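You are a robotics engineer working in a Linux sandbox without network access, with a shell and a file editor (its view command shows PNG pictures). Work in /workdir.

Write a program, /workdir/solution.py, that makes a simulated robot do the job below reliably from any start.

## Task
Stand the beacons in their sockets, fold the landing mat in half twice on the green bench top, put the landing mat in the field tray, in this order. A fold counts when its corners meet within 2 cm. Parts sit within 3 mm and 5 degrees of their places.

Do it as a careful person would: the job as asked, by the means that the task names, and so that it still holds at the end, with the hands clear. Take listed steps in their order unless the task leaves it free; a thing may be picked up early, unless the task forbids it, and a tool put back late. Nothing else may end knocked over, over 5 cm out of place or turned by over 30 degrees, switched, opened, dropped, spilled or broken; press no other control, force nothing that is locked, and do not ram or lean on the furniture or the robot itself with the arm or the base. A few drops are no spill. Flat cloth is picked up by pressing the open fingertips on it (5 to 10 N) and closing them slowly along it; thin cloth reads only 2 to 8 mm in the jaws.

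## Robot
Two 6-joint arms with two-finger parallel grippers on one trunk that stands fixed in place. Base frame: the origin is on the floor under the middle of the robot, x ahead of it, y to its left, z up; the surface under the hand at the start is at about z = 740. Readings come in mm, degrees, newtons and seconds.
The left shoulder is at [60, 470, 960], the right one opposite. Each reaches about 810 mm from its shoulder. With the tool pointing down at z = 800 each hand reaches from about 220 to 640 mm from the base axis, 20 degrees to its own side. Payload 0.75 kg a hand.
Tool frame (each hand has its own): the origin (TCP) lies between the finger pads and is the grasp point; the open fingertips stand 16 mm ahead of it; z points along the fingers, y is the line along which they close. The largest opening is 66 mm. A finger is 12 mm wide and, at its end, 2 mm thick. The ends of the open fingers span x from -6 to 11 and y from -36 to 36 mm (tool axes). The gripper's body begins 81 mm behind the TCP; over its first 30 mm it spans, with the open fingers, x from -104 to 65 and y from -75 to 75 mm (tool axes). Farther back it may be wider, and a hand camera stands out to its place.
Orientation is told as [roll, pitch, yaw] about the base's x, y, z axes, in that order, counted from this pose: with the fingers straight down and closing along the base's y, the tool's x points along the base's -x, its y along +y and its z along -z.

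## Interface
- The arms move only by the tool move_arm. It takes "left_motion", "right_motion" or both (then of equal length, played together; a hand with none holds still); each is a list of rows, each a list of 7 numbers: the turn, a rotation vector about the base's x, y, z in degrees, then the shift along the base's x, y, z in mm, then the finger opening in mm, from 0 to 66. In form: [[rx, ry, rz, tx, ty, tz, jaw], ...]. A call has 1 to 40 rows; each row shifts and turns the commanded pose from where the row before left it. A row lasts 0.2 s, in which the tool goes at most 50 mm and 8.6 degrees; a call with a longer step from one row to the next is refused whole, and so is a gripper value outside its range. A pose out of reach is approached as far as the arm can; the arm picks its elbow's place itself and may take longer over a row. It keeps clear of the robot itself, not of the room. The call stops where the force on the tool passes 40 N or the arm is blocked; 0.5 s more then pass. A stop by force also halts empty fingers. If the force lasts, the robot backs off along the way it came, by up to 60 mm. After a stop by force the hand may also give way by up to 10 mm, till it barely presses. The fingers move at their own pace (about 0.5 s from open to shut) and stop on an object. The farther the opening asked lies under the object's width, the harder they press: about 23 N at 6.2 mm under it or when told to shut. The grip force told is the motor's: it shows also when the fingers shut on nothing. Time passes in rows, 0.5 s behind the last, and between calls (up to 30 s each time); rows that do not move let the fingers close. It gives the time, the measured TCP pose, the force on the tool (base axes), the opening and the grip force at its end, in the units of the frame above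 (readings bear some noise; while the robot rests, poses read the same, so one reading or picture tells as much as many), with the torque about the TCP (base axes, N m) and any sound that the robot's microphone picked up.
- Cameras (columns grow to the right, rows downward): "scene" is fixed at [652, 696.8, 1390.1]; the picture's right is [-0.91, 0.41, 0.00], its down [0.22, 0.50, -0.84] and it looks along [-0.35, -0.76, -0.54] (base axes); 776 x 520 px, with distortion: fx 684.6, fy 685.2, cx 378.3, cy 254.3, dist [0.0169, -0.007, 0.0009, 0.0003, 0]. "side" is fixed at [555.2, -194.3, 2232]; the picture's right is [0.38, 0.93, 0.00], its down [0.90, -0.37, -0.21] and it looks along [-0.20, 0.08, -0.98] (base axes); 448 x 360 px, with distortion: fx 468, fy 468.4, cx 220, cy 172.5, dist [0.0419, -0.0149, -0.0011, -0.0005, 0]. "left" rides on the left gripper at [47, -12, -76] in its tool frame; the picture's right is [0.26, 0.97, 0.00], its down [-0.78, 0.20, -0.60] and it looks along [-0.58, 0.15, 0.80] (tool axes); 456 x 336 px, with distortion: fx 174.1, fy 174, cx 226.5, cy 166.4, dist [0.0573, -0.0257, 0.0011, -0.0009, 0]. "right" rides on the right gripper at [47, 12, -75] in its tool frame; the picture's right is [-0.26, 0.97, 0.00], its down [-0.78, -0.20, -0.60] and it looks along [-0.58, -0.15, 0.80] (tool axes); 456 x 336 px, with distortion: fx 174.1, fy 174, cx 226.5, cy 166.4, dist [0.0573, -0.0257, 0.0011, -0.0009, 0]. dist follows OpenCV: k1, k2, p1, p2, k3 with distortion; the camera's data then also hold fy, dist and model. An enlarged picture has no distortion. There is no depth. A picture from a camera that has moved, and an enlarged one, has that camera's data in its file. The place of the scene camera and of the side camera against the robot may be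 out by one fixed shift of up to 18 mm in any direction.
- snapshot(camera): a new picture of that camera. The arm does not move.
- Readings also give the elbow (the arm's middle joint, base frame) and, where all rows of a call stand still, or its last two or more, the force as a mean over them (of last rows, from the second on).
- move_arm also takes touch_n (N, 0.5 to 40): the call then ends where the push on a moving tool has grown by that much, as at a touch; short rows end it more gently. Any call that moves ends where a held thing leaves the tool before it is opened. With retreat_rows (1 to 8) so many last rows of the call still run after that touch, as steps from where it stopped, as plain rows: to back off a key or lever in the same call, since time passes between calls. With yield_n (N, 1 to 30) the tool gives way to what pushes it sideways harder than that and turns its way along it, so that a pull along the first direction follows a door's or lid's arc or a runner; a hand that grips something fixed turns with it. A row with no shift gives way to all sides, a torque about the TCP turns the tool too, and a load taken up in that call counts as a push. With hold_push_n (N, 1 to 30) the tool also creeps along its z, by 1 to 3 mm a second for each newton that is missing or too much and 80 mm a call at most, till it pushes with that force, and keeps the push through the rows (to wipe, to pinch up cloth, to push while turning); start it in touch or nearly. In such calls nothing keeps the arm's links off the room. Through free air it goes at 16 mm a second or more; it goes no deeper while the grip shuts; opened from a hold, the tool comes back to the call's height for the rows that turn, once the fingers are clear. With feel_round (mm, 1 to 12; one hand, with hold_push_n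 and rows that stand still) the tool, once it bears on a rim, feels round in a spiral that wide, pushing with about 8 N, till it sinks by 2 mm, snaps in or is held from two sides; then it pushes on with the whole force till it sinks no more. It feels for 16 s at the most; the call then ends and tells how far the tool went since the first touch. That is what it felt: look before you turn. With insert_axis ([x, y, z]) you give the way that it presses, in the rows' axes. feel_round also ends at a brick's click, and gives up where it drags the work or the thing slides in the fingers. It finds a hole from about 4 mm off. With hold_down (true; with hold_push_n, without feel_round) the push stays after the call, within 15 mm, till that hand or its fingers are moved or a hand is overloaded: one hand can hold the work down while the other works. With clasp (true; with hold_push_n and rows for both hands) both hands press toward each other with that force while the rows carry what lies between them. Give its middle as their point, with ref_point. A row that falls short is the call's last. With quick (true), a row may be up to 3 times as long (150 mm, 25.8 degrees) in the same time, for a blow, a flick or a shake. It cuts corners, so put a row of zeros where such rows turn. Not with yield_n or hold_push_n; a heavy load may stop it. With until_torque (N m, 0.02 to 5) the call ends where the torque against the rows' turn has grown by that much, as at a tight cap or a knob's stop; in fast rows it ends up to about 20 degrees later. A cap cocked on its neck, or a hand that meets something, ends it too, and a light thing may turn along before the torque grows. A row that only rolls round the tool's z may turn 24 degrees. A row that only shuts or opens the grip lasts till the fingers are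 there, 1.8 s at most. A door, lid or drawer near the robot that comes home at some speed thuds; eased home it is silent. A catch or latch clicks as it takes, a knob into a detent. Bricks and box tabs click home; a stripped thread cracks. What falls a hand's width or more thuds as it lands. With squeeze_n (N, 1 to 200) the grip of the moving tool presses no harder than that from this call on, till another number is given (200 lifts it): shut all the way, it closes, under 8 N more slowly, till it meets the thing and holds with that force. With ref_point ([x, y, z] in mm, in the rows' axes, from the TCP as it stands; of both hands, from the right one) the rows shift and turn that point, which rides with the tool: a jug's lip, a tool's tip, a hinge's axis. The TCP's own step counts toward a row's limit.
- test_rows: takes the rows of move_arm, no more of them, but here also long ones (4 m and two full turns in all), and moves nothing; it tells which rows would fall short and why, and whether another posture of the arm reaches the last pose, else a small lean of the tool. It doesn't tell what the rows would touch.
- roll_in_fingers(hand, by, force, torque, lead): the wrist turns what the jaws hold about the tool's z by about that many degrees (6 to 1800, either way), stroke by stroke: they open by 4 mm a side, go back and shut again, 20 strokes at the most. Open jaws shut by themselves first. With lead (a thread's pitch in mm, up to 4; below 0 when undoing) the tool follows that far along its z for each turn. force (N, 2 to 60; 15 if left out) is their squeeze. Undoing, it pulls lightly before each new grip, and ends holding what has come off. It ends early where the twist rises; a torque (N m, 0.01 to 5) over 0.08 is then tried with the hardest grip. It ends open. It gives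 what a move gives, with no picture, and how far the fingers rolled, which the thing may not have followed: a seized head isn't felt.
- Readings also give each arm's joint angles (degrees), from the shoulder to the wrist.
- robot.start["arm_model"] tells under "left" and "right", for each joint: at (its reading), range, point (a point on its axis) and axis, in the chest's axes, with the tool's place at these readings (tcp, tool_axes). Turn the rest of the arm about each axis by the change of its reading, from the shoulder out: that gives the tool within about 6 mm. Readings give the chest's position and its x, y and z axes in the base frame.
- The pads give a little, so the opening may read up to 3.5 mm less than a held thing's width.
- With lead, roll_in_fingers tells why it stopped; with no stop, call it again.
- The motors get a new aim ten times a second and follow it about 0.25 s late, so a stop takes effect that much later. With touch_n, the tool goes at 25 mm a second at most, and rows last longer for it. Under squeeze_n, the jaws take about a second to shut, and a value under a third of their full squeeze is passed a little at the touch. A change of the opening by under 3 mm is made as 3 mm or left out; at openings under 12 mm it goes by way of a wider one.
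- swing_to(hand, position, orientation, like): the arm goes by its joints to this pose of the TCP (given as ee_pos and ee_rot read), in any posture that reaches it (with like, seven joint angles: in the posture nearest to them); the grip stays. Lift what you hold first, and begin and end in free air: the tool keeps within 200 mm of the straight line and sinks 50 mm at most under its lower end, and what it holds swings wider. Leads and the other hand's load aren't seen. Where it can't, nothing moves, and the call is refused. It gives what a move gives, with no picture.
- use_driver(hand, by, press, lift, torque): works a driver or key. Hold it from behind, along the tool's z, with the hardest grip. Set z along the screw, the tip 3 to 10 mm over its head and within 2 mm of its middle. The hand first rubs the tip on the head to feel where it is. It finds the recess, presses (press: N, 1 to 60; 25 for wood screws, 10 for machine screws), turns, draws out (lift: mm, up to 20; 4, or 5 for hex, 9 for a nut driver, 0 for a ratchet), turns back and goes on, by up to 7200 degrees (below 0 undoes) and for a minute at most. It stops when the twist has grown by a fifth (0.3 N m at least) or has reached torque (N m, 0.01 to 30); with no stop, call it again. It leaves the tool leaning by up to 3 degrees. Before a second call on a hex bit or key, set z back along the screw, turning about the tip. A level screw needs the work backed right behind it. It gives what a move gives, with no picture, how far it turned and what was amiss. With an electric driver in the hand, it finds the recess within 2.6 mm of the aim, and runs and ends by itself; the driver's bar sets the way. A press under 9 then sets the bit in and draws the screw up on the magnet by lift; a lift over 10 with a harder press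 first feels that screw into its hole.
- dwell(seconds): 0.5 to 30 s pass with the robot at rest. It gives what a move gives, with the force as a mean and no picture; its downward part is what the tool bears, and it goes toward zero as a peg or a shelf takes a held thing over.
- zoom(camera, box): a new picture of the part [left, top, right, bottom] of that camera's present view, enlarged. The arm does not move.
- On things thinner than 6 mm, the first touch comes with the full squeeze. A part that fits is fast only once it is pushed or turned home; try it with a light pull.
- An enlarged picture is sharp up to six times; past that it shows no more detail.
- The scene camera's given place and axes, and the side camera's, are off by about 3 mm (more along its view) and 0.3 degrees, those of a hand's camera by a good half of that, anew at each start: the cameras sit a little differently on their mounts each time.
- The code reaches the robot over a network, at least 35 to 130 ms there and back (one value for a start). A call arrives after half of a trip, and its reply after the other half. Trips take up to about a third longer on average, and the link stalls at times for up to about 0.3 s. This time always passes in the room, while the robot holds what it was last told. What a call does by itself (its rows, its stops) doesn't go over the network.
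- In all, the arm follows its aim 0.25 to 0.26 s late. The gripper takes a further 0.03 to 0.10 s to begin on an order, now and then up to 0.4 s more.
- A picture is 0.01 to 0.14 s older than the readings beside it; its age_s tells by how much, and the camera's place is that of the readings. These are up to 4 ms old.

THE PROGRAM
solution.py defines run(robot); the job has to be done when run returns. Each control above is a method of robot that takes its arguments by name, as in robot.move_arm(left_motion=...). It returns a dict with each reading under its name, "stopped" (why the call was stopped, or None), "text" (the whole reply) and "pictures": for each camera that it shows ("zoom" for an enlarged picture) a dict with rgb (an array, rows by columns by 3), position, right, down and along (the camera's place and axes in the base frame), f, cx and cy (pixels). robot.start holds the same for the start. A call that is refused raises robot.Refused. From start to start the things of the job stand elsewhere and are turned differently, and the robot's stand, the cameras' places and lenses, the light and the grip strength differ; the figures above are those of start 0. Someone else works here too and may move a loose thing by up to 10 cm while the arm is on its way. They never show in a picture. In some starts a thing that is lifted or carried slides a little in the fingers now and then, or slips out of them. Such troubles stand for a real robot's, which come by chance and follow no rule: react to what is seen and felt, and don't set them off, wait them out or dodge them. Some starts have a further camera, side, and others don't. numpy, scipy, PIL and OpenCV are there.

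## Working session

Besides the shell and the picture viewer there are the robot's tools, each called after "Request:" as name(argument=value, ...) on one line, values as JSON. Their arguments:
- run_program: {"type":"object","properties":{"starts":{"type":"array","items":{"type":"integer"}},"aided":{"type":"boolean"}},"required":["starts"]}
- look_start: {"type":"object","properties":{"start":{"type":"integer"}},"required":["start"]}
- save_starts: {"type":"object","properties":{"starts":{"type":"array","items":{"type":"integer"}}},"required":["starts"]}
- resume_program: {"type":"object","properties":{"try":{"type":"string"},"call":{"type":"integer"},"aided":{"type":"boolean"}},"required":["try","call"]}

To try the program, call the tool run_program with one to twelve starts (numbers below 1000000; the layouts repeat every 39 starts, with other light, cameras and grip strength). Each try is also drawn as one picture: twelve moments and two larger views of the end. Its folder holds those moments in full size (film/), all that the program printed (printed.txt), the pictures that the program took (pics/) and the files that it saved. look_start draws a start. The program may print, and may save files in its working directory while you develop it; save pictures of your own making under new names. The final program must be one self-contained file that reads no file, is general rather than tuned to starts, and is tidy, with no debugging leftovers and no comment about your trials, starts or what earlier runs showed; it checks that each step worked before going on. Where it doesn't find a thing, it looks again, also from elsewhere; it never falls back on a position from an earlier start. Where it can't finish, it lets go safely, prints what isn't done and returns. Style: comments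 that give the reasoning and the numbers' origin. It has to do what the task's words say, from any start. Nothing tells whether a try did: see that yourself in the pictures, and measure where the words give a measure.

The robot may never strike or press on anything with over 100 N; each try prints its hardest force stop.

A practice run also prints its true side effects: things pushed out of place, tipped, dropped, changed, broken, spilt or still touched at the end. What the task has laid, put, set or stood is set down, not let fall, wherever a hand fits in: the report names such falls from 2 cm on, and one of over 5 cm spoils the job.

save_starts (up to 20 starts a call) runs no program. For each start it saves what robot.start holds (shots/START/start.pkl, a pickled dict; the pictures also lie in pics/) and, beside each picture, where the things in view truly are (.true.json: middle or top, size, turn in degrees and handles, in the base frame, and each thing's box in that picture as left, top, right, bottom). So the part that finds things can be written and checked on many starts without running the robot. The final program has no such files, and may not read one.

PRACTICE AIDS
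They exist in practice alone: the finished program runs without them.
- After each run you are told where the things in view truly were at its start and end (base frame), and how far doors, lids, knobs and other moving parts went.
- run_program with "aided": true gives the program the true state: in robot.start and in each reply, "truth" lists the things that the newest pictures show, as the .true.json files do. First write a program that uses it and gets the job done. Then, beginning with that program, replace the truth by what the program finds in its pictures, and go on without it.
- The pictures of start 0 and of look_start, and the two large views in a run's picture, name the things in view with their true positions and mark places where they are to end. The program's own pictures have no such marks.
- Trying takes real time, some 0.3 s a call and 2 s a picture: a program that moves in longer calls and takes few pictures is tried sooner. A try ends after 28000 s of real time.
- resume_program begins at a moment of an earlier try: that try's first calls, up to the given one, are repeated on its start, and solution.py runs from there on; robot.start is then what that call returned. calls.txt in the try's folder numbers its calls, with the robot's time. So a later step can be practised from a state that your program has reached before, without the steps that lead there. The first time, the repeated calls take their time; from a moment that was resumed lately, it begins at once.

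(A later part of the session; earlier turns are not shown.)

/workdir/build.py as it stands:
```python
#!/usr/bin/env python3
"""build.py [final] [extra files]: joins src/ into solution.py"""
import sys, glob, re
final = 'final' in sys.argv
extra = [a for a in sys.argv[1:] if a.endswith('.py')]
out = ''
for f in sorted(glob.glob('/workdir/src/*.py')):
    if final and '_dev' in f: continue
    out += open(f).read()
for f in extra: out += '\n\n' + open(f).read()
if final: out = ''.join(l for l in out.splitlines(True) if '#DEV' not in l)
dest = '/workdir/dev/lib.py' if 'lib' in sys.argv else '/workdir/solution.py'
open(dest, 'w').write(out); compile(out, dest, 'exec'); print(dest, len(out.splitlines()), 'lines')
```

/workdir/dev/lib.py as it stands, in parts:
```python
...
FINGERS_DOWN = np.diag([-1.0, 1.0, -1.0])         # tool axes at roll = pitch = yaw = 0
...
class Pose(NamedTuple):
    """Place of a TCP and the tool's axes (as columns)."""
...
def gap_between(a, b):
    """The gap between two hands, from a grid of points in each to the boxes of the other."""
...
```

```bash
cd /workdir; for s in 203 207 213 218 233 199; do d=runs/050_start$s; echo "== $d"; grep -E '^(mat|SLIDE|PINCH|BRUSH|HALF|AIM |BEFORE |F1|FOLD1)' $d/log.txt | awk '{print} /^FOLD1/{exit}' | cut -c1-185; done; for d in runs/045_start*; do echo $d $(grep -E '^FOLD1' $d/log.txt); done
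```

```text
== runs/050_start203
mat [[621, 16], [610, 247], [257, 225], [282, -109]] area 0.80 True
mat [[622, 17], [609, 248], [256, 222], [285, -111]] area 0.81 True
PINCH [('left', 1.8, 20.3, 11, [278, 221, 758]), ('right', 1.5, 19.6, 11, [297, -91, 755])]
BRUSH [[513, 251, 265], [514, -96, 266], [382, -102, 1], [383, 220, 5]] tips [[514, 249, 265], [512, -89, 265]] far 321 open 0.37
HALF [[562, 248, 118], [559, -97, 132], [302, -95, 2], [325, 209, 14]] tips [[564, 245, 119], [557, -91, 132]] far 304 open 0.66
AIM left True [340, 221] nearest true [-6, -11] upper [-2, 2, 129]
AIM right True [309, -104] nearest true [4, -2] upper [2, -6, 118]
AIM left True [342, 219] nearest true [0, -7] upper [-1, 3, 107]
AIM right True [306, -104] nearest true [3, -3] upper [1, -6, 115]
AIM left True [349, 220] nearest true [-3, -8] upper [0, 5, 73]
AIM right True [301, -106] nearest true [1, -1] upper [1, -6, 75]
AIM left True [345, 217] nearest true [-3, -10] upper [0, 5, 32]
AIM right False [301, -106] nearest true [0, -1] upper [1, -6, 40]
AIM left True [348, 216] nearest true [-11, -16] upper [1, 6, 19]
AIM right False [301, -106] nearest true [-3, -1] upper [1, -6, 21]
BEFORE [[346, 199, 7], [302, -102, 10], [290, -105, 0], [332, 201, 2]] tips [[345, 193, 7], [302, -96, 7]] far 308 open 0.41
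mat [[447, -121], [472, 218], [322, 189], [290, -99]] area 0.41 True
F1 [[349, 210, 2], [306, -112, 0], [289, -106, 0], [335, 207, 2]] tips [[241, 619, 305], [238, -613, 312]] far 316 open 0.42
FOLD1 err [14, 3, 0] [17, -6, 0] open 0.42
== runs/050_start207
mat [[560, 26], [560, 260], [203, 258], [202, -82]] area 0.83 True
mat [[544, 11], [560, 259], [203, 259], [203, -83]] area 0.83 True
SLIDE [529, 174, 741] [45, 9, 0] went [41, 5, 0] z 5.5
mat [[589, 27], [601, 264], [250, 283], [231, -52]] area 0.82 True
SLIDE [571, 181, 741] [39, 27, 0] went [35, 22, 0] z 8.1
mat [[626, 51], [614, 283], [277, 295], [269, -34]] area 0.80 False
PINCH [('left', 0.0, 24.4, 16, [300, 278, 760]), ('right', 1.8, 22.4, 18, [296, -14, 759])]
PINCH [('left', 1.8, 20.4, 15, [303, 278, 761])]
BRUSH [[523, 252, 277], [511, -97, 287], [584, -55, 14], [552, 222, 16]] tips [[519, 243, 267], [515, -84, 266]] far 278 open 0.1
HALF [[567, 248, 130], [555, -101, 148], [414, -37, 0], [378, 225, 6]] tips [[563, 239, 120], [559, -87, 126]] far 263 open 0.46
AIM left True [388, 237] nearest true [0, 1] upper [3, 8, 135]
AIM right False [318, -97] nearest true [105, 60] upper [-1, -9, 143]
AIM left True [392, 234] nearest true [2, 1] upper [5, 7, 132]
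AIM right False [318, -97] nearest true [106, 64] upper [-2, -9, 138]
AIM left True [402, 235] nearest true [1, 0] upper [5, 7, 75]
AIM right False [318, -97] nearest true [107, 68] upper [-3, -9, 100]
AIM left True [403, 236] nearest true [1, 1] upper [6, 7, 42]
AIM right False [318, -97] nearest true [106, 70] upper [-2, -9, 56]
AIM left True [404, 236] nearest true [0, 0] upper [6, 7, 28]
AIM right False [318, -97] nearest true [105, 70] upper [-2, -8, 42]
BEFORE [[405, 220, 17], [322, -90, 34], [422, -26, 0], [404, 236, 4]] tips [[400, 212, 7], [324, -81, 9]] far 262 open 0.28
mat [[454, -65], [499, 217], [385, 220], [320, -98]] area 0.31 True
F1 [[395, 226, 9], [319, -100, 2], [421, -25, 0], [409, 235, 0]] tips [[242, 617, 310], [240, -612, 314]] far 259 open 0.3
FOLD1 err [-14, -9, 9] [-102, -75, 2] open 0.3
== runs/050_start213
mat [[574, 53], [650, 269], [314, 389], [203, 69]] area 0.83 True
mat [[574, 54], [651, 268], [315, 389], [204, 67]] area 0.83 True
SLIDE [598, 197, 741] [45, 15, 0] went [40, 10, 0] z 10.3
mat [[609, 59], [688, 294], [353, 407], [245, 75]] area 0.86 True
SLIDE [636, 222, 741] [25, 9, 0] went [22, 6, 0] z 10.2
mat [[630, 66], [705, 307], [365, 412], [271, 72]] area 0.86 True
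PINCH [('left', 1.7, 16.9, 13, [386, 390, 757]), ('right', 1.9, 16.6, 19, [293, 94, 757])]
BRUSH [[514, 249, 268], [514, -104, 266], [441, -96, 0], [499, 214, 6]] tips [[514, 241, 266], [515, -85, 266]] far 315 open 0.21
HALF [[557, 249, 122], [560, -105, 132], [319, -113, 0], [405, 150, 0]] tips [[557, 241, 120], [560, -85, 133]] far 276 open 0.57
AIM left True [380, 183] nearest true [30, -27] upper [-1, 9, 128]
AIM right True [328, -114] nearest true [-2, 1] upper [-1, -20, 120]
AIM left True [375, 145] nearest true [44, 2] upper [2, 7, 126]
AIM right True [294, -114] nearest true [-2, 3] upper [-6, -20, 115]
AIM left True [375, 144] nearest true [45, 1] upper [3, 6, 66]
AIM right False [294, -114] nearest true [-21, 7] upper [-9, -18, 63]
AIM left True [376, 139] nearest true [44, 5] upper [3, 8, 41]
AIM right False [294, -114] nearest true [-28, 8] upper [-7, -19, 54]
AIM left True [375, 142] nearest true [46, 1] upper [3, 7, 22]
AIM right False [294, -114] nearest true [-29, 8] upper [-8, -20, 23]
BEFORE [[370, 129, 11], [291, -119, 11], [259, -108, 0], [411, 145, 0]] tips [[367, 122, 3], [299, -99, 8]] far 294 open 0.35
mat [[417, -148], [482, 157], [350, 141], [256, -102]] area 0.38 True
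F1 [[357, 130, 11], [291, -120, 1], [256, -107, 0], [410, 145, 0]] tips [[238, 614, 309], [238, -614, 313]] far 294 open 0.36
FOLD1 err [-53, -15, 11] [35, -13, 1] open 0.36
== runs/050_start218
mat [[631, 136], [550, 353], [218, 220], [344, -93]] area 0.82 True
mat [[630, 135], [550, 353], [218, 219], [345, -92]] area 0.82 True
SLIDE [555, 263, 741] [45, 6, 0] went [42, 4, 0] z 2.1
mat [[657, 130], [586, 367], [255, 241], [349, -62]] area 0.80 True
PINCH [('left', 1.6, 20.3, 18, [282, 231, 761]), ('right', 1.6, 19.5, 16, [362, -29, 759])]
BRUSH [[513, 251, 273], [508, -97, 286], [393, -87, 0], [408, 233, 1]] tips [[514, 242, 269], [515, -84, 261]] far 320 open 0.33
HALF [[559, 250, 122], [557, -100, 152], [361, -88, 21], [358, 210, 0]] tips [[560, 241, 119], [563, -88, 129]] far 299 open 0.58
AIM left True [370, 234] nearest true [1, -23] upper [-2, 11, 131]
AIM right True [350, -84] nearest true [5, -4] upper [-2, -6, 145]
AIM left True [371, 234] nearest true [1, -23] upper [0, 11, 111]
AIM right True [350, -84] nearest true [5, -4] upper [-2, -6, 139]
AIM left True [371, 234] nearest true [1, -23] upper [0, 12, 76]
AIM right True [345, -84] nearest true [3, -4] upper [-2, -7, 95]
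AIM left True [371, 233] nearest true [2, -23] upper [-1, 11, 38]
AIM right False [345, -84] nearest true [0, -8] upper [-2, -8, 73]
AIM left True [370, 234] nearest true [3, -22] upper [0, 11, 22]
AIM right False [345, -84] nearest true [-4, -11] upper [-1, -8, 47]
BEFORE [[368, 216, 7], [344, -77, 38], [329, -97, 13], [365, 212, 0]] tips [[368, 205, 3], [345, -68, 8]] far 311 open 0.37
mat [[478, -56], [506, 222], [356, 229], [322, -95]] area 0.42 True
F1 [[363, 223, 9], [357, -101, 11], [326, -97, 19], [368, 213, 0]] tips [[242, 618, 304], [236, -616, 316]] far 313 open 0.42
FOLD1 err [-5, 10, 9] [31, -4, -8] open 0.42
== runs/050_start233
mat [[554, -73], [591, 158], [241, 200], [193, -133]] area 0.80 True
mat [[554, -73], [592, 157], [243, 201], [194, -133]] area 0.80 True
SLIDE [552, 76, 741] [45, 21, 0] went [40, 16, 0] z 4.5
mat [[591, -57], [626, 179], [279, 230], [240, -112]] area 0.81 True
SLIDE [588, 99, 741] [28, 17, 0] went [24, 10, 0] z 4.8
mat [[616, -43], [650, 195], [304, 247], [265, -100]] area 0.82 True
PINCH [('left', 1.8, 19.8, 17, [325, 229, 759]), ('right', 1.8, 20.0, 13, [280, -86, 756])]
BRUSH [[524, 254, 271], [518, -103, 266], [399, -96, 1], [429, 221, 10]] tips [[520, 247, 267], [515, -84, 264]] far 317 open 0.3
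HALF [[561, 250, 123], [562, -107, 128], [306, -108, 9], [339, 211, 27]] tips [[556, 241, 118], [559, -89, 128]] far 320 open 0.67
AIM left True [344, 220] nearest true [3, -9] upper [3, 7, 132]
AIM right True [314, -103] nearest true [4, -6] upper [2, -16, 123]
AIM left True [350, 222] nearest true [2, -10] upper [2, 6, 116]
AIM right True [315, -105] nearest true [2, -5] upper [1, -15, 117]
AIM left True [353, 221] nearest true [0, -10] upper [3, 8, 82]
AIM right True [315, -107] nearest true [2, -4] upper [0, -14, 76]
AIM left True [355, 222] nearest true [-2, -9] upper [4, 8, 39]
AIM right True [316, -107] nearest true [2, -5] upper [1, -14, 42]
AIM left True [353, 219] nearest true [-1, -6] upper [4, 7, 24]
AIM right True [324, -109] nearest true [-7, -3] upper [1, -14, 23]
BEFORE [[354, 200, 13], [325, -111, 13], [312, -112, 12], [341, 214, 18]] tips [[351, 192, 6], [323, -97, 8]] far 326 open 0.41
mat [[475, -110], [467, 222], [339, 214], [313, -106]] area 0.38 True
F1 [[368, 201, 16], [322, -110, 4], [311, -112, 7], [344, 217, 19]] tips [[236, 616, 304], [240, -616, 314]] far 330 open 0.42
FOLD1 err [24, -16, -3] [11, 2, -3] open 0.42
== runs/050_start199
mat [[627, 56], [599, 275], [249, 231], [293, -100]] area 0.79 True
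mat [[627, 57], [599, 276], [249, 230], [293, -100]] area 0.79 True
PINCH [('left', 1.6, 19.1, 15, [271, 223, 757]), ('right', 2.0, 19.5, 15, [307, -78, 760])]
BRUSH [[519, 247, 276], [515, -104, 258], [375, -95, 1], [398, 238, 0]] tips [[516, 243, 269], [515, -86, 265]] far 334 open 0.37
HALF [[561, 248, 125], [558, -105, 120], [305, -103, 0], [318, 238, 7]] tips [[559, 244, 118], [559, -87, 127]] far 341 open 0.68
AIM left True [326, 247] nearest true [-1, -11] upper [1, 5, 134]
AIM right True [320, -104] nearest true [-6, -1] upper [-2, -20, 120]
AIM left True [326, 246] nearest true [0, -10] upper [1, 5, 117]
AIM right True [315, -103] nearest true [-4, -2] upper [-2, -21, 111]
AIM left True [324, 243] nearest true [2, -7] upper [2, 6, 80]
AIM right True [313, -104] nearest true [-3, -1] upper [-3, -21, 68]
AIM left True [326, 239] nearest true [2, -4] upper [2, 6, 39]
AIM right True [310, -103] nearest true [0, -2] upper [-2, -21, 41]
AIM left True [324, 241] nearest true [2, -5] upper [3, 7, 25]
AIM right False [310, -103] nearest true [-1, -2] upper [-2, -21, 18]
BEFORE [[328, 221, 16], [309, -110, 9], [306, -105, 0], [326, 236, 2]] tips [[326, 215, 9], [311, -89, 9]] far 341 open 0.42
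mat [[454, -102], [464, 236], [321, 225], [298, -100]] area 0.40 True
F1 [[328, 227, 13], [304, -112, 0], [306, -106, 0], [327, 236, 1]] tips [[241, 620, 304], [237, -615, 309]] far 342 open 0.43
FOLD1 err [1, -9, 12] [-2, -6, 0] open 0.43
runs/045_start195 FOLD1 err [-14, -19, -3] [-9, 12, 1] open 0.36
runs/045_start197 FOLD1 err [-15, -12, 6] [-9, -8, 0] open 0.43
runs/045_start199
runs/045_start203 FOLD1 err [-16, -5, 0] [9, -7, 0] open 0.44
runs/045_start205 FOLD1 err [-14, -12, 11] [-2, -2, -4] open 0.44
runs/045_start207 FOLD1 err [1, -15, 8] [7, -17, 0] open 0.4
runs/045_start213 FOLD1 err [-8, -6, 3] [-5, 5, 13] open 0.41
runs/045_start216 FOLD1 err [4, -9, -4] [0, -10, 0] open 0.4
runs/045_start218 FOLD1 err [-21, -11, -6] [-7, -7, 4] open 0.38
runs/045_start223 FOLD1 err [10, -19, 4] [-67, 18, -7] open 0.38
runs/045_start224 FOLD1 err [-9, -19, 2] [7, 16, 0] open 0.43
runs/045_start233 FOLD1 err [-17, -13, 2] [-2, -20, 0] open 0.43
```

```bash
cd /workdir; awk '/^UNDER/{p=1} p{print} /^BEFORE2/{exit}' runs/050_start216/log.txt | grep -v "TRUE\|corner d" | cut -c1-330; grep -n "stopped\|force stop" runs/050_start216/log.txt | cut -c150-420 | head
```

```text
UNDER 0.00 [[-3, 0, 8], [-16, 0, 1]]
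 266 t=272 l [327.7,-173.8,890.3] [-34.0,-23.3,9.7] F[3,-4,-3] o1.9 g20 | r [456.1,-166.1,908.7] [0.9,11.6,-4.3] F[11,8,-1] o2.5 g20   
DRAWN [[341, 17, 0], [328, -182, 146], [315, -185, 140], [350, 23, 0]] tips [[334, -182, 138], [453, -166, 153]] far 253 open 0.23
AIM2 fixed 30 [342, 19] true [[-1, -2], [8, 3]]
  TEXT 8 rows: left joints allow a turn about the tool's z of: [250.0, -100.0] / right joints allow a turn about the tool's z of: [130.0, -210.0] / stops so far: 1, the hardest at 45 N / stopped in row 4 (right hand): the force on the tool passed its limit at 45 N (the readings are from after the stop); the commanded pose is now
 272 t=274 l [344.0,-158.3,892.1] [-31.8,-23.2,8.2] F[-4,11,0] o1.9 g20 | r [470.2,-156.5,897.5] [1.2,11.7,-3.9] F[11,7,1] o2.5 g21  stopped in row 4 (right hand): the force on the tool passed its limit at 45 N (the readings are from after the 
  TEXT 6 rows: left joints allow a turn about the tool's z of: [240.0, -100.0] / right joints allow a turn about the tool's z of: [130.0, -210.0] / stops so far: 2, the hardest at 45 N / stopped in row 3 (right hand): the force on the tool passed its limit at 40 N (the readings are from after the stop); the commanded pose is now
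 273 t=275 l [344.7,-150.3,889.0] [-28.9,-23.4,7.1] F[2,-7,2] o1.9 g20 | r [472.6,-146.5,902.7] [3.7,11.4,-3.6] F[5,4,0] o2.5 g20  stopped in row 3 (right hand): the force on the tool passed its limit at 40 N (the readings are from after the 
 274 t=277 l [353.3,-67.7,850.2] [-4.9,-23.2,-1.4] F[-1,0,0] o1.9 g20 | r [483.6,-70.5,874.8] [21.5,12.1,0.4] F[0,0,-1] o2.5 g21  stopped in row 6 (left hand): the force on the tool passed its limit at 115 N (the readings are from after the 
AIM2 True [340, -1] true [[-4, -1, 1], [5, 8, 1]] held [[-3, -1, 8], [-15, 0, 1]]
 276 t=278 l [353.3,-67.9,850.2] [-4.9,-23.2,-1.4] F[6,-5,0] o1.9 g20 | r [483.6,-70.6,874.8] [21.4,12.1,0.4] F[0,4,0] o2.5 g20  stopped in row 3 (left hand): the force on the tool passed its limit at 54 N (the readings are from after the  
  TEXT 4 rows: left joints allow a turn about the tool's z of: [240.0, -100.0] / right joints allow a turn about the tool's z of: [140.0, -210.0] / stops so far: 5, the hardest at 115 N / stopped in row 3 (left hand): the force on the tool passed its limit at 54 N (the readings are from after the stop); the commanded pose is now
 277 t=279 l [353.5,-66.8,848.1] [-4.7,-23.3,-1.4] F[4,-8,2] o1.9 g20 | r [483.7,-68.7,867.0] [21.5,12.2,0.3] F[0,1,0] o2.5 g20  stopped in row 3 (left hand): the force on the tool passed its limit at 54 N (the readings are from after the  
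 278 t=281 l [353.7,-59.8,836.7] [-3.0,-23.4,-2.4] F[0,0,0] o1.9 g20 | r [484.6,-63.4,862.0] [22.7,11.9,0.8] F[-10,-6,-2] o2.5 g20  stopped in row 3 (left hand): the force on the tool passed its limit at 51 N (the readings are from after the  
AIM2 True [339, -1] true [[-4, -3, 1], [5, 7, 1]] held [[-2, 0, 8], [-15, 0, 1]]
 280 t=282 l [355.2,-27.4,782.4] [0.4,-23.5,-4.2] F[3,-9,-2] o1.9 g20 | r [485.7,-31.0,792.8] [32.6,12.1,2.7] F[-11,-9,2] o2.5 g20   
AIM2 True [332, 1] true [[0, -5, 2], [12, 5, 1]] held [[-2, -1, 8], [-15, 0, 1]]
 282 t=283 l [350.9,-7.6,763.6] [0.8,-23.5,-4.8] F[5,-12,-4] o1.9 g20 | r [479.6,-9.3,772.4] [45.2,10.9,5.9] F[2,1,3] o2.4 g20   
 283 t=284 l [353.0,-5.4,766.2] [0.2,-24.2,-4.3] F[5,-11,-5] o1.9 g20 | r [482.1,-10.5,765.3] [57.6,10.3,7.2] F[-1,0,7] o2.5 g21   
 284 t=285 r [482.1,-10.8,766.4] [58.1,10.2,7.6] F[-3,-1,13] o2.5 g20   
BEFORE2 [[331, 0, 5], [358, -7, 20], [345, -6, 13], [343, 4, 0]] tips [[360, -6, 12], [479, 2, 18]] far 16 open 0.15
 / stops so far: 1, the hardest at 45 N / stopped in row 4 (right hand): the force on the tool passed its limit at 45 N (the readings are from after the stop); the commanded pose is now the measured one
ow 4 (right hand): the force on the tool passed its limit at 45 N (the readings are from after the 
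 / stops so far: 2, the hardest at 45 N / stopped in row 3 (right hand): the force on the tool passed its limit at 40 N (the readings are from after the stop); the commanded pose is now the measured one
 3 (right hand): the force on the tool passed its limit at 40 N (the readings are from after the 
6 (left hand): the force on the tool passed its limit at 115 N (the readings are from after the 
 (left hand): the force on the tool passed its limit at 54 N (the readings are from after the  
 / stops so far: 5, the hardest at 115 N / stopped in row 3 (left hand): the force on the tool passed its limit at 54 N (the readings are from after the stop); the commanded pose is now the measured one
 (left hand): the force on the tool passed its limit at 54 N (the readings are from after the  
w 3 (left hand): the force on the tool passed its limit at 51 N (the readings are from after the  
```

```bash
cd /workdir; cat > dev/t3.py <<'EOF'
import sys, glob, re, ast, numpy as np
N = np.linalg.norm
def arr(l): return np.array(ast.literal_eval(re.search(r'\[\[.*?\]\]', l).group(0)), float)
rows = []
for r in sys.argv[1:]:
    for d in sorted(glob.glob('/workdir/runs/%s_start*' % r)):
        L = open(d + '/log.txt').read().splitlines()
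        g = lambda t: next((l for l in L if l.startswith(t)), None)
        if not g('FOLD1') or not g('HALF'): continue
        h = arr(g('HALF')); b = arr(g('BRUSH')) if g('BRUSH') else h * 0
        aim = [l for l in L if l.startswith('AIM ')][:2]; seen = [('True' in a) for a in aim]; p = [np.array(ast.literal_eval(re.search(r'\[.*?\]', a).group(0))) for a in aim]
        f1 = arr(g('F1 ')); f2 = g('F2=')
        s2 = int(re.search(r'flat (\d+)', f2).group(1)) if f2 else -1
        tips = np.array(ast.literal_eval(re.search(r'tips (\[\[.*?\]\])', g('HALF')).group(1)))
        pin = re.findall(r"\('(l|r)\w+', [\d.]+, [\d.]+, (-?\d+)", ' '.join(l for l in L[:L.index(g('HALF'))] if l.startswith('PINCH')))
        rows.append((N(p[0] - p[1]), '%s vis %3d %s far %3d brushfar %3d held %3d span %3d lowx %4d %4d z %2d %2d F1 %2d %2d open %s F2 %3d' % (d.split('/')[-1].replace('_start', '/').ljust(8), N(p[0] - p[1]), ''.join('ny'[s] for s in seen), N(h[2] - h[3]), N(b[2] - b[3]), N(h[0] - h[1]), N(tips[0] - tips[1]), h[3, 0], h[2, 0], h[3, 2], h[2, 2], N((f1[0] - f1[3])[:2]), N((f1[1] - f1[2])[:2]), g('FOLD1')[-4:], s2)))
for _, t in sorted(rows): print(t)
EOF
python3 dev/t3.py 042 043 044 045 050
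./build.py lib; python3 - <<'EOF'
exec(open('/workdir/dev/lib.py').read())
def P(p,e): return Pose(np.array(p,float), Rotation.from_euler('xyz',e,degrees=True).as_matrix()@FINGERS_DOWN)
for a,b in [(([327.7,-173.8,890.3],[-34.0,-23.3,9.7]),([456.1,-166.1,908.7],[0.9,11.6,-4.3])),(([344.0,-158.3,892.1],[-31.8,-23.2,8.2]),([470.2,-156.5,897.5],[1.2,11.7,-3.9])),(([353.3,-67.7,850.2],[-4.9,-23.2,-1.4]),([483.6,-70.5,874.8],[21.5,12.1,0.4])),(([355.2,-27.4,782.4],[0.4,-23.5,-4.2]),([485.7,-31.0,792.8],[32.6,12.1,2.7]))]:
    print(gap_between(P(*a),P(*b)))
EOF
```

```text
045/223  vis 267 yy far 301 brushfar 331 held 348 span 335 lowx  317  403 z  0 11 F1 21 69 open 0.38 F2 106
043/1    vis 296 yy far 304 brushfar 328 held 360 span 328 lowx  347  341 z 11 18 F1 12  9 open  0.4 F2  17
042/6    vis 297 yy far 296 brushfar   0 held 352 span 327 lowx  372  328 z  0 30 F1 23  6 open 0.39 F2  43
050/213  vis 301 yy far 276 brushfar 315 held 354 span 326 lowx  405  319 z  0  0 F1 55 37 open 0.36 F2  72
050/216  vis 302 yy far 308 brushfar 295 held 356 span 326 lowx  345  342 z  5  0 F1 17 13 open 0.38 F2  25
044/3    vis 304 yy far 294 brushfar 303 held 347 span 330 lowx  331  316 z 16 18 F1 16 10 open 0.38 F2 114
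045/224  vis 308 yn far 327 brushfar 305 held 335 span 308 lowx  317  314 z 17 11 F1 21 17 open 0.43 F2 120
045/207  vis 312 yy far 313 brushfar 318 held 353 span 329 lowx  312  301 z 16  0 F1 16 18 open  0.4 F2 131
042/7    vis 316 yy far 322 brushfar 317 held 359 span 333 lowx  312  351 z  1  0 F1 26 21 open 0.41 F2  30
045/213  vis 317 yy far 307 brushfar 324 held 341 span 307 lowx  324  300 z  5 11 F1 10  7 open 0.41 F2  37
042/1    vis 318 yy far 318 brushfar 319 held 361 span 329 lowx  334  313 z 12 17 F1  6  1 open 0.42 F2  36
050/218  vis 318 yy far 298 brushfar 320 held 351 span 329 lowx  358  361 z  0 21 F1 11 31 open 0.42 F2 116
042/17   vis 320 yy far 337 brushfar   0 held 361 span 329 lowx  335  316 z 27  0 F1  7  7 open 0.42 F2 182
043/16   vis 321 yy far 337 brushfar 348 held 350 span 328 lowx  318  338 z 14 12 F1 10 16 open 0.43 F2  25
043/33   vis 321 yy far 311 brushfar 301 held 353 span 328 lowx  343  318 z 16  0 F1 17 45 open 0.39 F2  74
045/195  vis 322 yy far 311 brushfar 332 held 350 span 327 lowx  366  314 z  0  8 F1 23 15 open 0.36 F2 128
044/11   vis 323 yy far 325 brushfar 318 held 353 span 333 lowx  323  289 z 30  1 F1 18  5 open 0.44 F2 113
050/233  vis 324 yy far 321 brushfar 318 held 357 span 330 lowx  339  306 z 27  9 F1 28 11 open 0.42 F2 112
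042/33   vis 325 yy far 331 brushfar   0 held 357 span 324 lowx  311  310 z  6  0 F1  8  4 open 0.41 F2  27
043/6    vis 326 yy far 320 brushfar 315 held 355 span 325 lowx  330  317 z 18  0 F1  8 12 open 0.41 F2  72
050/203  vis 326 yy far 305 brushfar 322 held 345 span 336 lowx  325  302 z 14  2 F1 14 18 open 0.42 F2  48
044/6    vis 326 yy far 315 brushfar 307 held 352 span 323 lowx  338  312 z  0  0 F1 21  5 open 0.41 F2  23
045/216  vis 327 yy far 332 brushfar 309 held 359 span 325 lowx  327  323 z 19 11 F1  9 10 open  0.4 F2  26
045/218  vis 327 yy far 299 brushfar 313 held 354 span 329 lowx  338  319 z 12 11 F1 23  9 open 0.38 F2  31
044/16   vis 327 yy far 322 brushfar 333 held 348 span 332 lowx  316  319 z  0  2 F1 16 17 open 0.42 F2  58
045/233  vis 329 yy far 331 brushfar 336 held 358 span 327 lowx  331  328 z  8  0 F1 21 20 open 0.43 F2  -1
044/19   vis 329 yy far 328 brushfar 333 held 359 span 331 lowx  315  298 z 25  0 F1 11  6 open 0.44 F2  34
043/20   vis 329 yy far 323 brushfar 335 held 353 span 330 lowx  328  299 z 30  2 F1  9  8 open 0.42 F2  93
050/224  vis 331 yy far 328 brushfar 326 held 346 span 331 lowx  314  303 z 11  0 F1 10 10 open 0.45 F2  28
044/20   vis 331 yy far 336 brushfar 329 held 357 span 333 lowx  319  312 z 16  0 F1 12  9 open 0.44 F2  26
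044/17   vis 331 yy far 332 brushfar 326 held 356 span 329 lowx  322  322 z  0 11 F1  8  5 open 0.42 F2  20
043/7    vis 332 yy far 337 brushfar 314 held 354 span 326 lowx  327  326 z 17 14 F1 13 15 open 0.43 F2 125
042/14   vis 332 yy far 330 brushfar   0 held 343 span 331 lowx  307  306 z  7 14 F1 10 14 open 0.42 F2  21
050/223  vis 333 yy far 303 brushfar 331 held 353 span 337 lowx  318  320 z 14  0 F1 12  7 open 0.43 F2 103
044/1    vis 333 yy far 339 brushfar 327 held 352 span 328 lowx  306  302 z  3 14 F1 18  5 open 0.43 F2  29
045/205  vis 335 yy far 340 brushfar 313 held 352 span 324 lowx  313  319 z  1 11 F1 18  2 open 0.44 F2  29
043/3    vis 335 yy far 334 brushfar 336 held 356 span 333 lowx  318  308 z 14 10 F1  4  6 open 0.45 F2  29
044/14   vis 336 yy far 333 brushfar 346 held 354 span 335 lowx  293  308 z  0 10 F1 13 17 open 0.44 F2  -1
044/33   vis 337 yy far 328 brushfar 327 held 352 span 330 lowx  323  322 z  4  0 F1 20  5 open  0.4 F2 154
042/24   vis 337 yy far 329 brushfar 322 held 358 span 333 lowx  311  302 z  8  0 F1  1  4 open 0.43 F2 102
044/7    vis 338 yy far 345 brushfar 330 held 353 span 330 lowx  323  328 z  6 15 F1 19 11 open 0.45 F2  45
043/14   vis 338 yy far 343 brushfar 343 held 355 span 333 lowx  303  300 z  4 11 F1 10  6 open 0.44 F2  40
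043/17   vis 340 yy far 342 brushfar 322 held 358 span 325 lowx  329  320 z 13  1 F1  8  7 open  0.4 F2  79
050/197  vis 341 yy far 333 brushfar 335 held 355 span 330 lowx  305  312 z  2  6 F1 12  2 open 0.43 F2  24
042/11   vis 341 yy far 344 brushfar 333 held 350 span 331 lowx  293  292 z 10  9 F1  3  9 open 0.43 F2  25
050/207  vis 341 yn far 264 brushfar 278 held 349 span 326 lowx  378  414 z  6  0 F1 16 126 open  0.3 F2 118
043/19   vis 341 yy far 334 brushfar 326 held 351 span 328 lowx  320  302 z 14  0 F1 10  8 open 0.44 F2  27
042/20   vis 346 yy far 332 brushfar   0 held 350 span 326 lowx  398  307 z  0  0 F1 15 12 open 0.41 F2 100
042/16   vis 347 yy far 352 brushfar 336 held 352 span 326 lowx  309  313 z  2  7 F1 11  3 open 0.42 F2  28
043/24   vis 347 yy far 341 brushfar 319 held 361 span 331 lowx  313  308 z  9  0 F1  5  5 open 0.43 F2  36
050/205  vis 348 yy far 344 brushfar 331 held 353 span 329 lowx  305  314 z  2 14 F1  2  8 open 0.43 F2  14
045/203  vis 349 yy far 344 brushfar 330 held 349 span 325 lowx  316  318 z  0  0 F1 16 11 open 0.44 F2  27
042/19   vis 349 yy far 347 brushfar   0 held 361 span 330 lowx  318  310 z 14  0 F1  8  3 open 0.43 F2 133
050/199  vis 351 yy far 341 brushfar 333 held 353 span 331 lowx  318  305 z  7  0 F1  9  6 open 0.43 F2  10
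045/197  vis 352 yy far 345 brushfar 330 held 352 span 328 lowx  300  307 z  2  0 F1 19 12 open 0.43 F2  65
050/195  vis 352 yy far 351 brushfar 352 held 353 span 330 lowx  320  308 z  2  0 F1 14  1 open 0.45 F2 110
042/3    vis 353 yy far 350 brushfar 340 held 346 span 329 lowx  313  311 z 11 15 F1 10 11 open 0.45 F2  16
044/24   vis 354 yy far 343 brushfar 341 held 355 span 332 lowx  316  320 z 15  9 F1 12  7 open 0.44 F2  -1
/workdir/dev/lib.py 1896 lines
22.640445116527612
22.496250628575662
18.04767228138849
24.29112368371969
```

```bash
cd /workdir; python3 dev/kv.py 2 900 0,1 runs/050_start216/k*_DRAWN.pkl runs/050_start224/k*_DRAWN.pkl; ls runs/050_start216/film; grep -n "^27[0-9] \|^26[0-9] " runs/050_start216/calls.txt
```

```text
00_0s.png
01_23s.png
02_43s.png
03_59s.png
04_83s.png
05_109s.png
06_137s.png
07_176s.png
08_222s.png
09_260s.png
10_326s.png
11_388s.png
260:260 268.1 s move_arm
261:261 269.1 s move_arm
262:262 270.1 s move_arm
263:263 270.1 s snapshot
264:264 270.2 s snapshot
265:265 270.3 s snapshot
266:266 272.5 s move_arm
267:267 272.6 s zoom
268:268 272.6 s zoom
269:269 272.7 s snapshot
270:270 272.8 s snapshot
271:271 272.9 s zoom
272:272 274.2 s move_arm
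273:273 275.3 s move_arm
274:274 277.2 s move_arm
275:275 277.2 s snapshot
276:276 278.4 s move_arm
277:277 279.4 s move_arm
278:278 280.6 s move_arm
279:279 280.7 s snapshot
```

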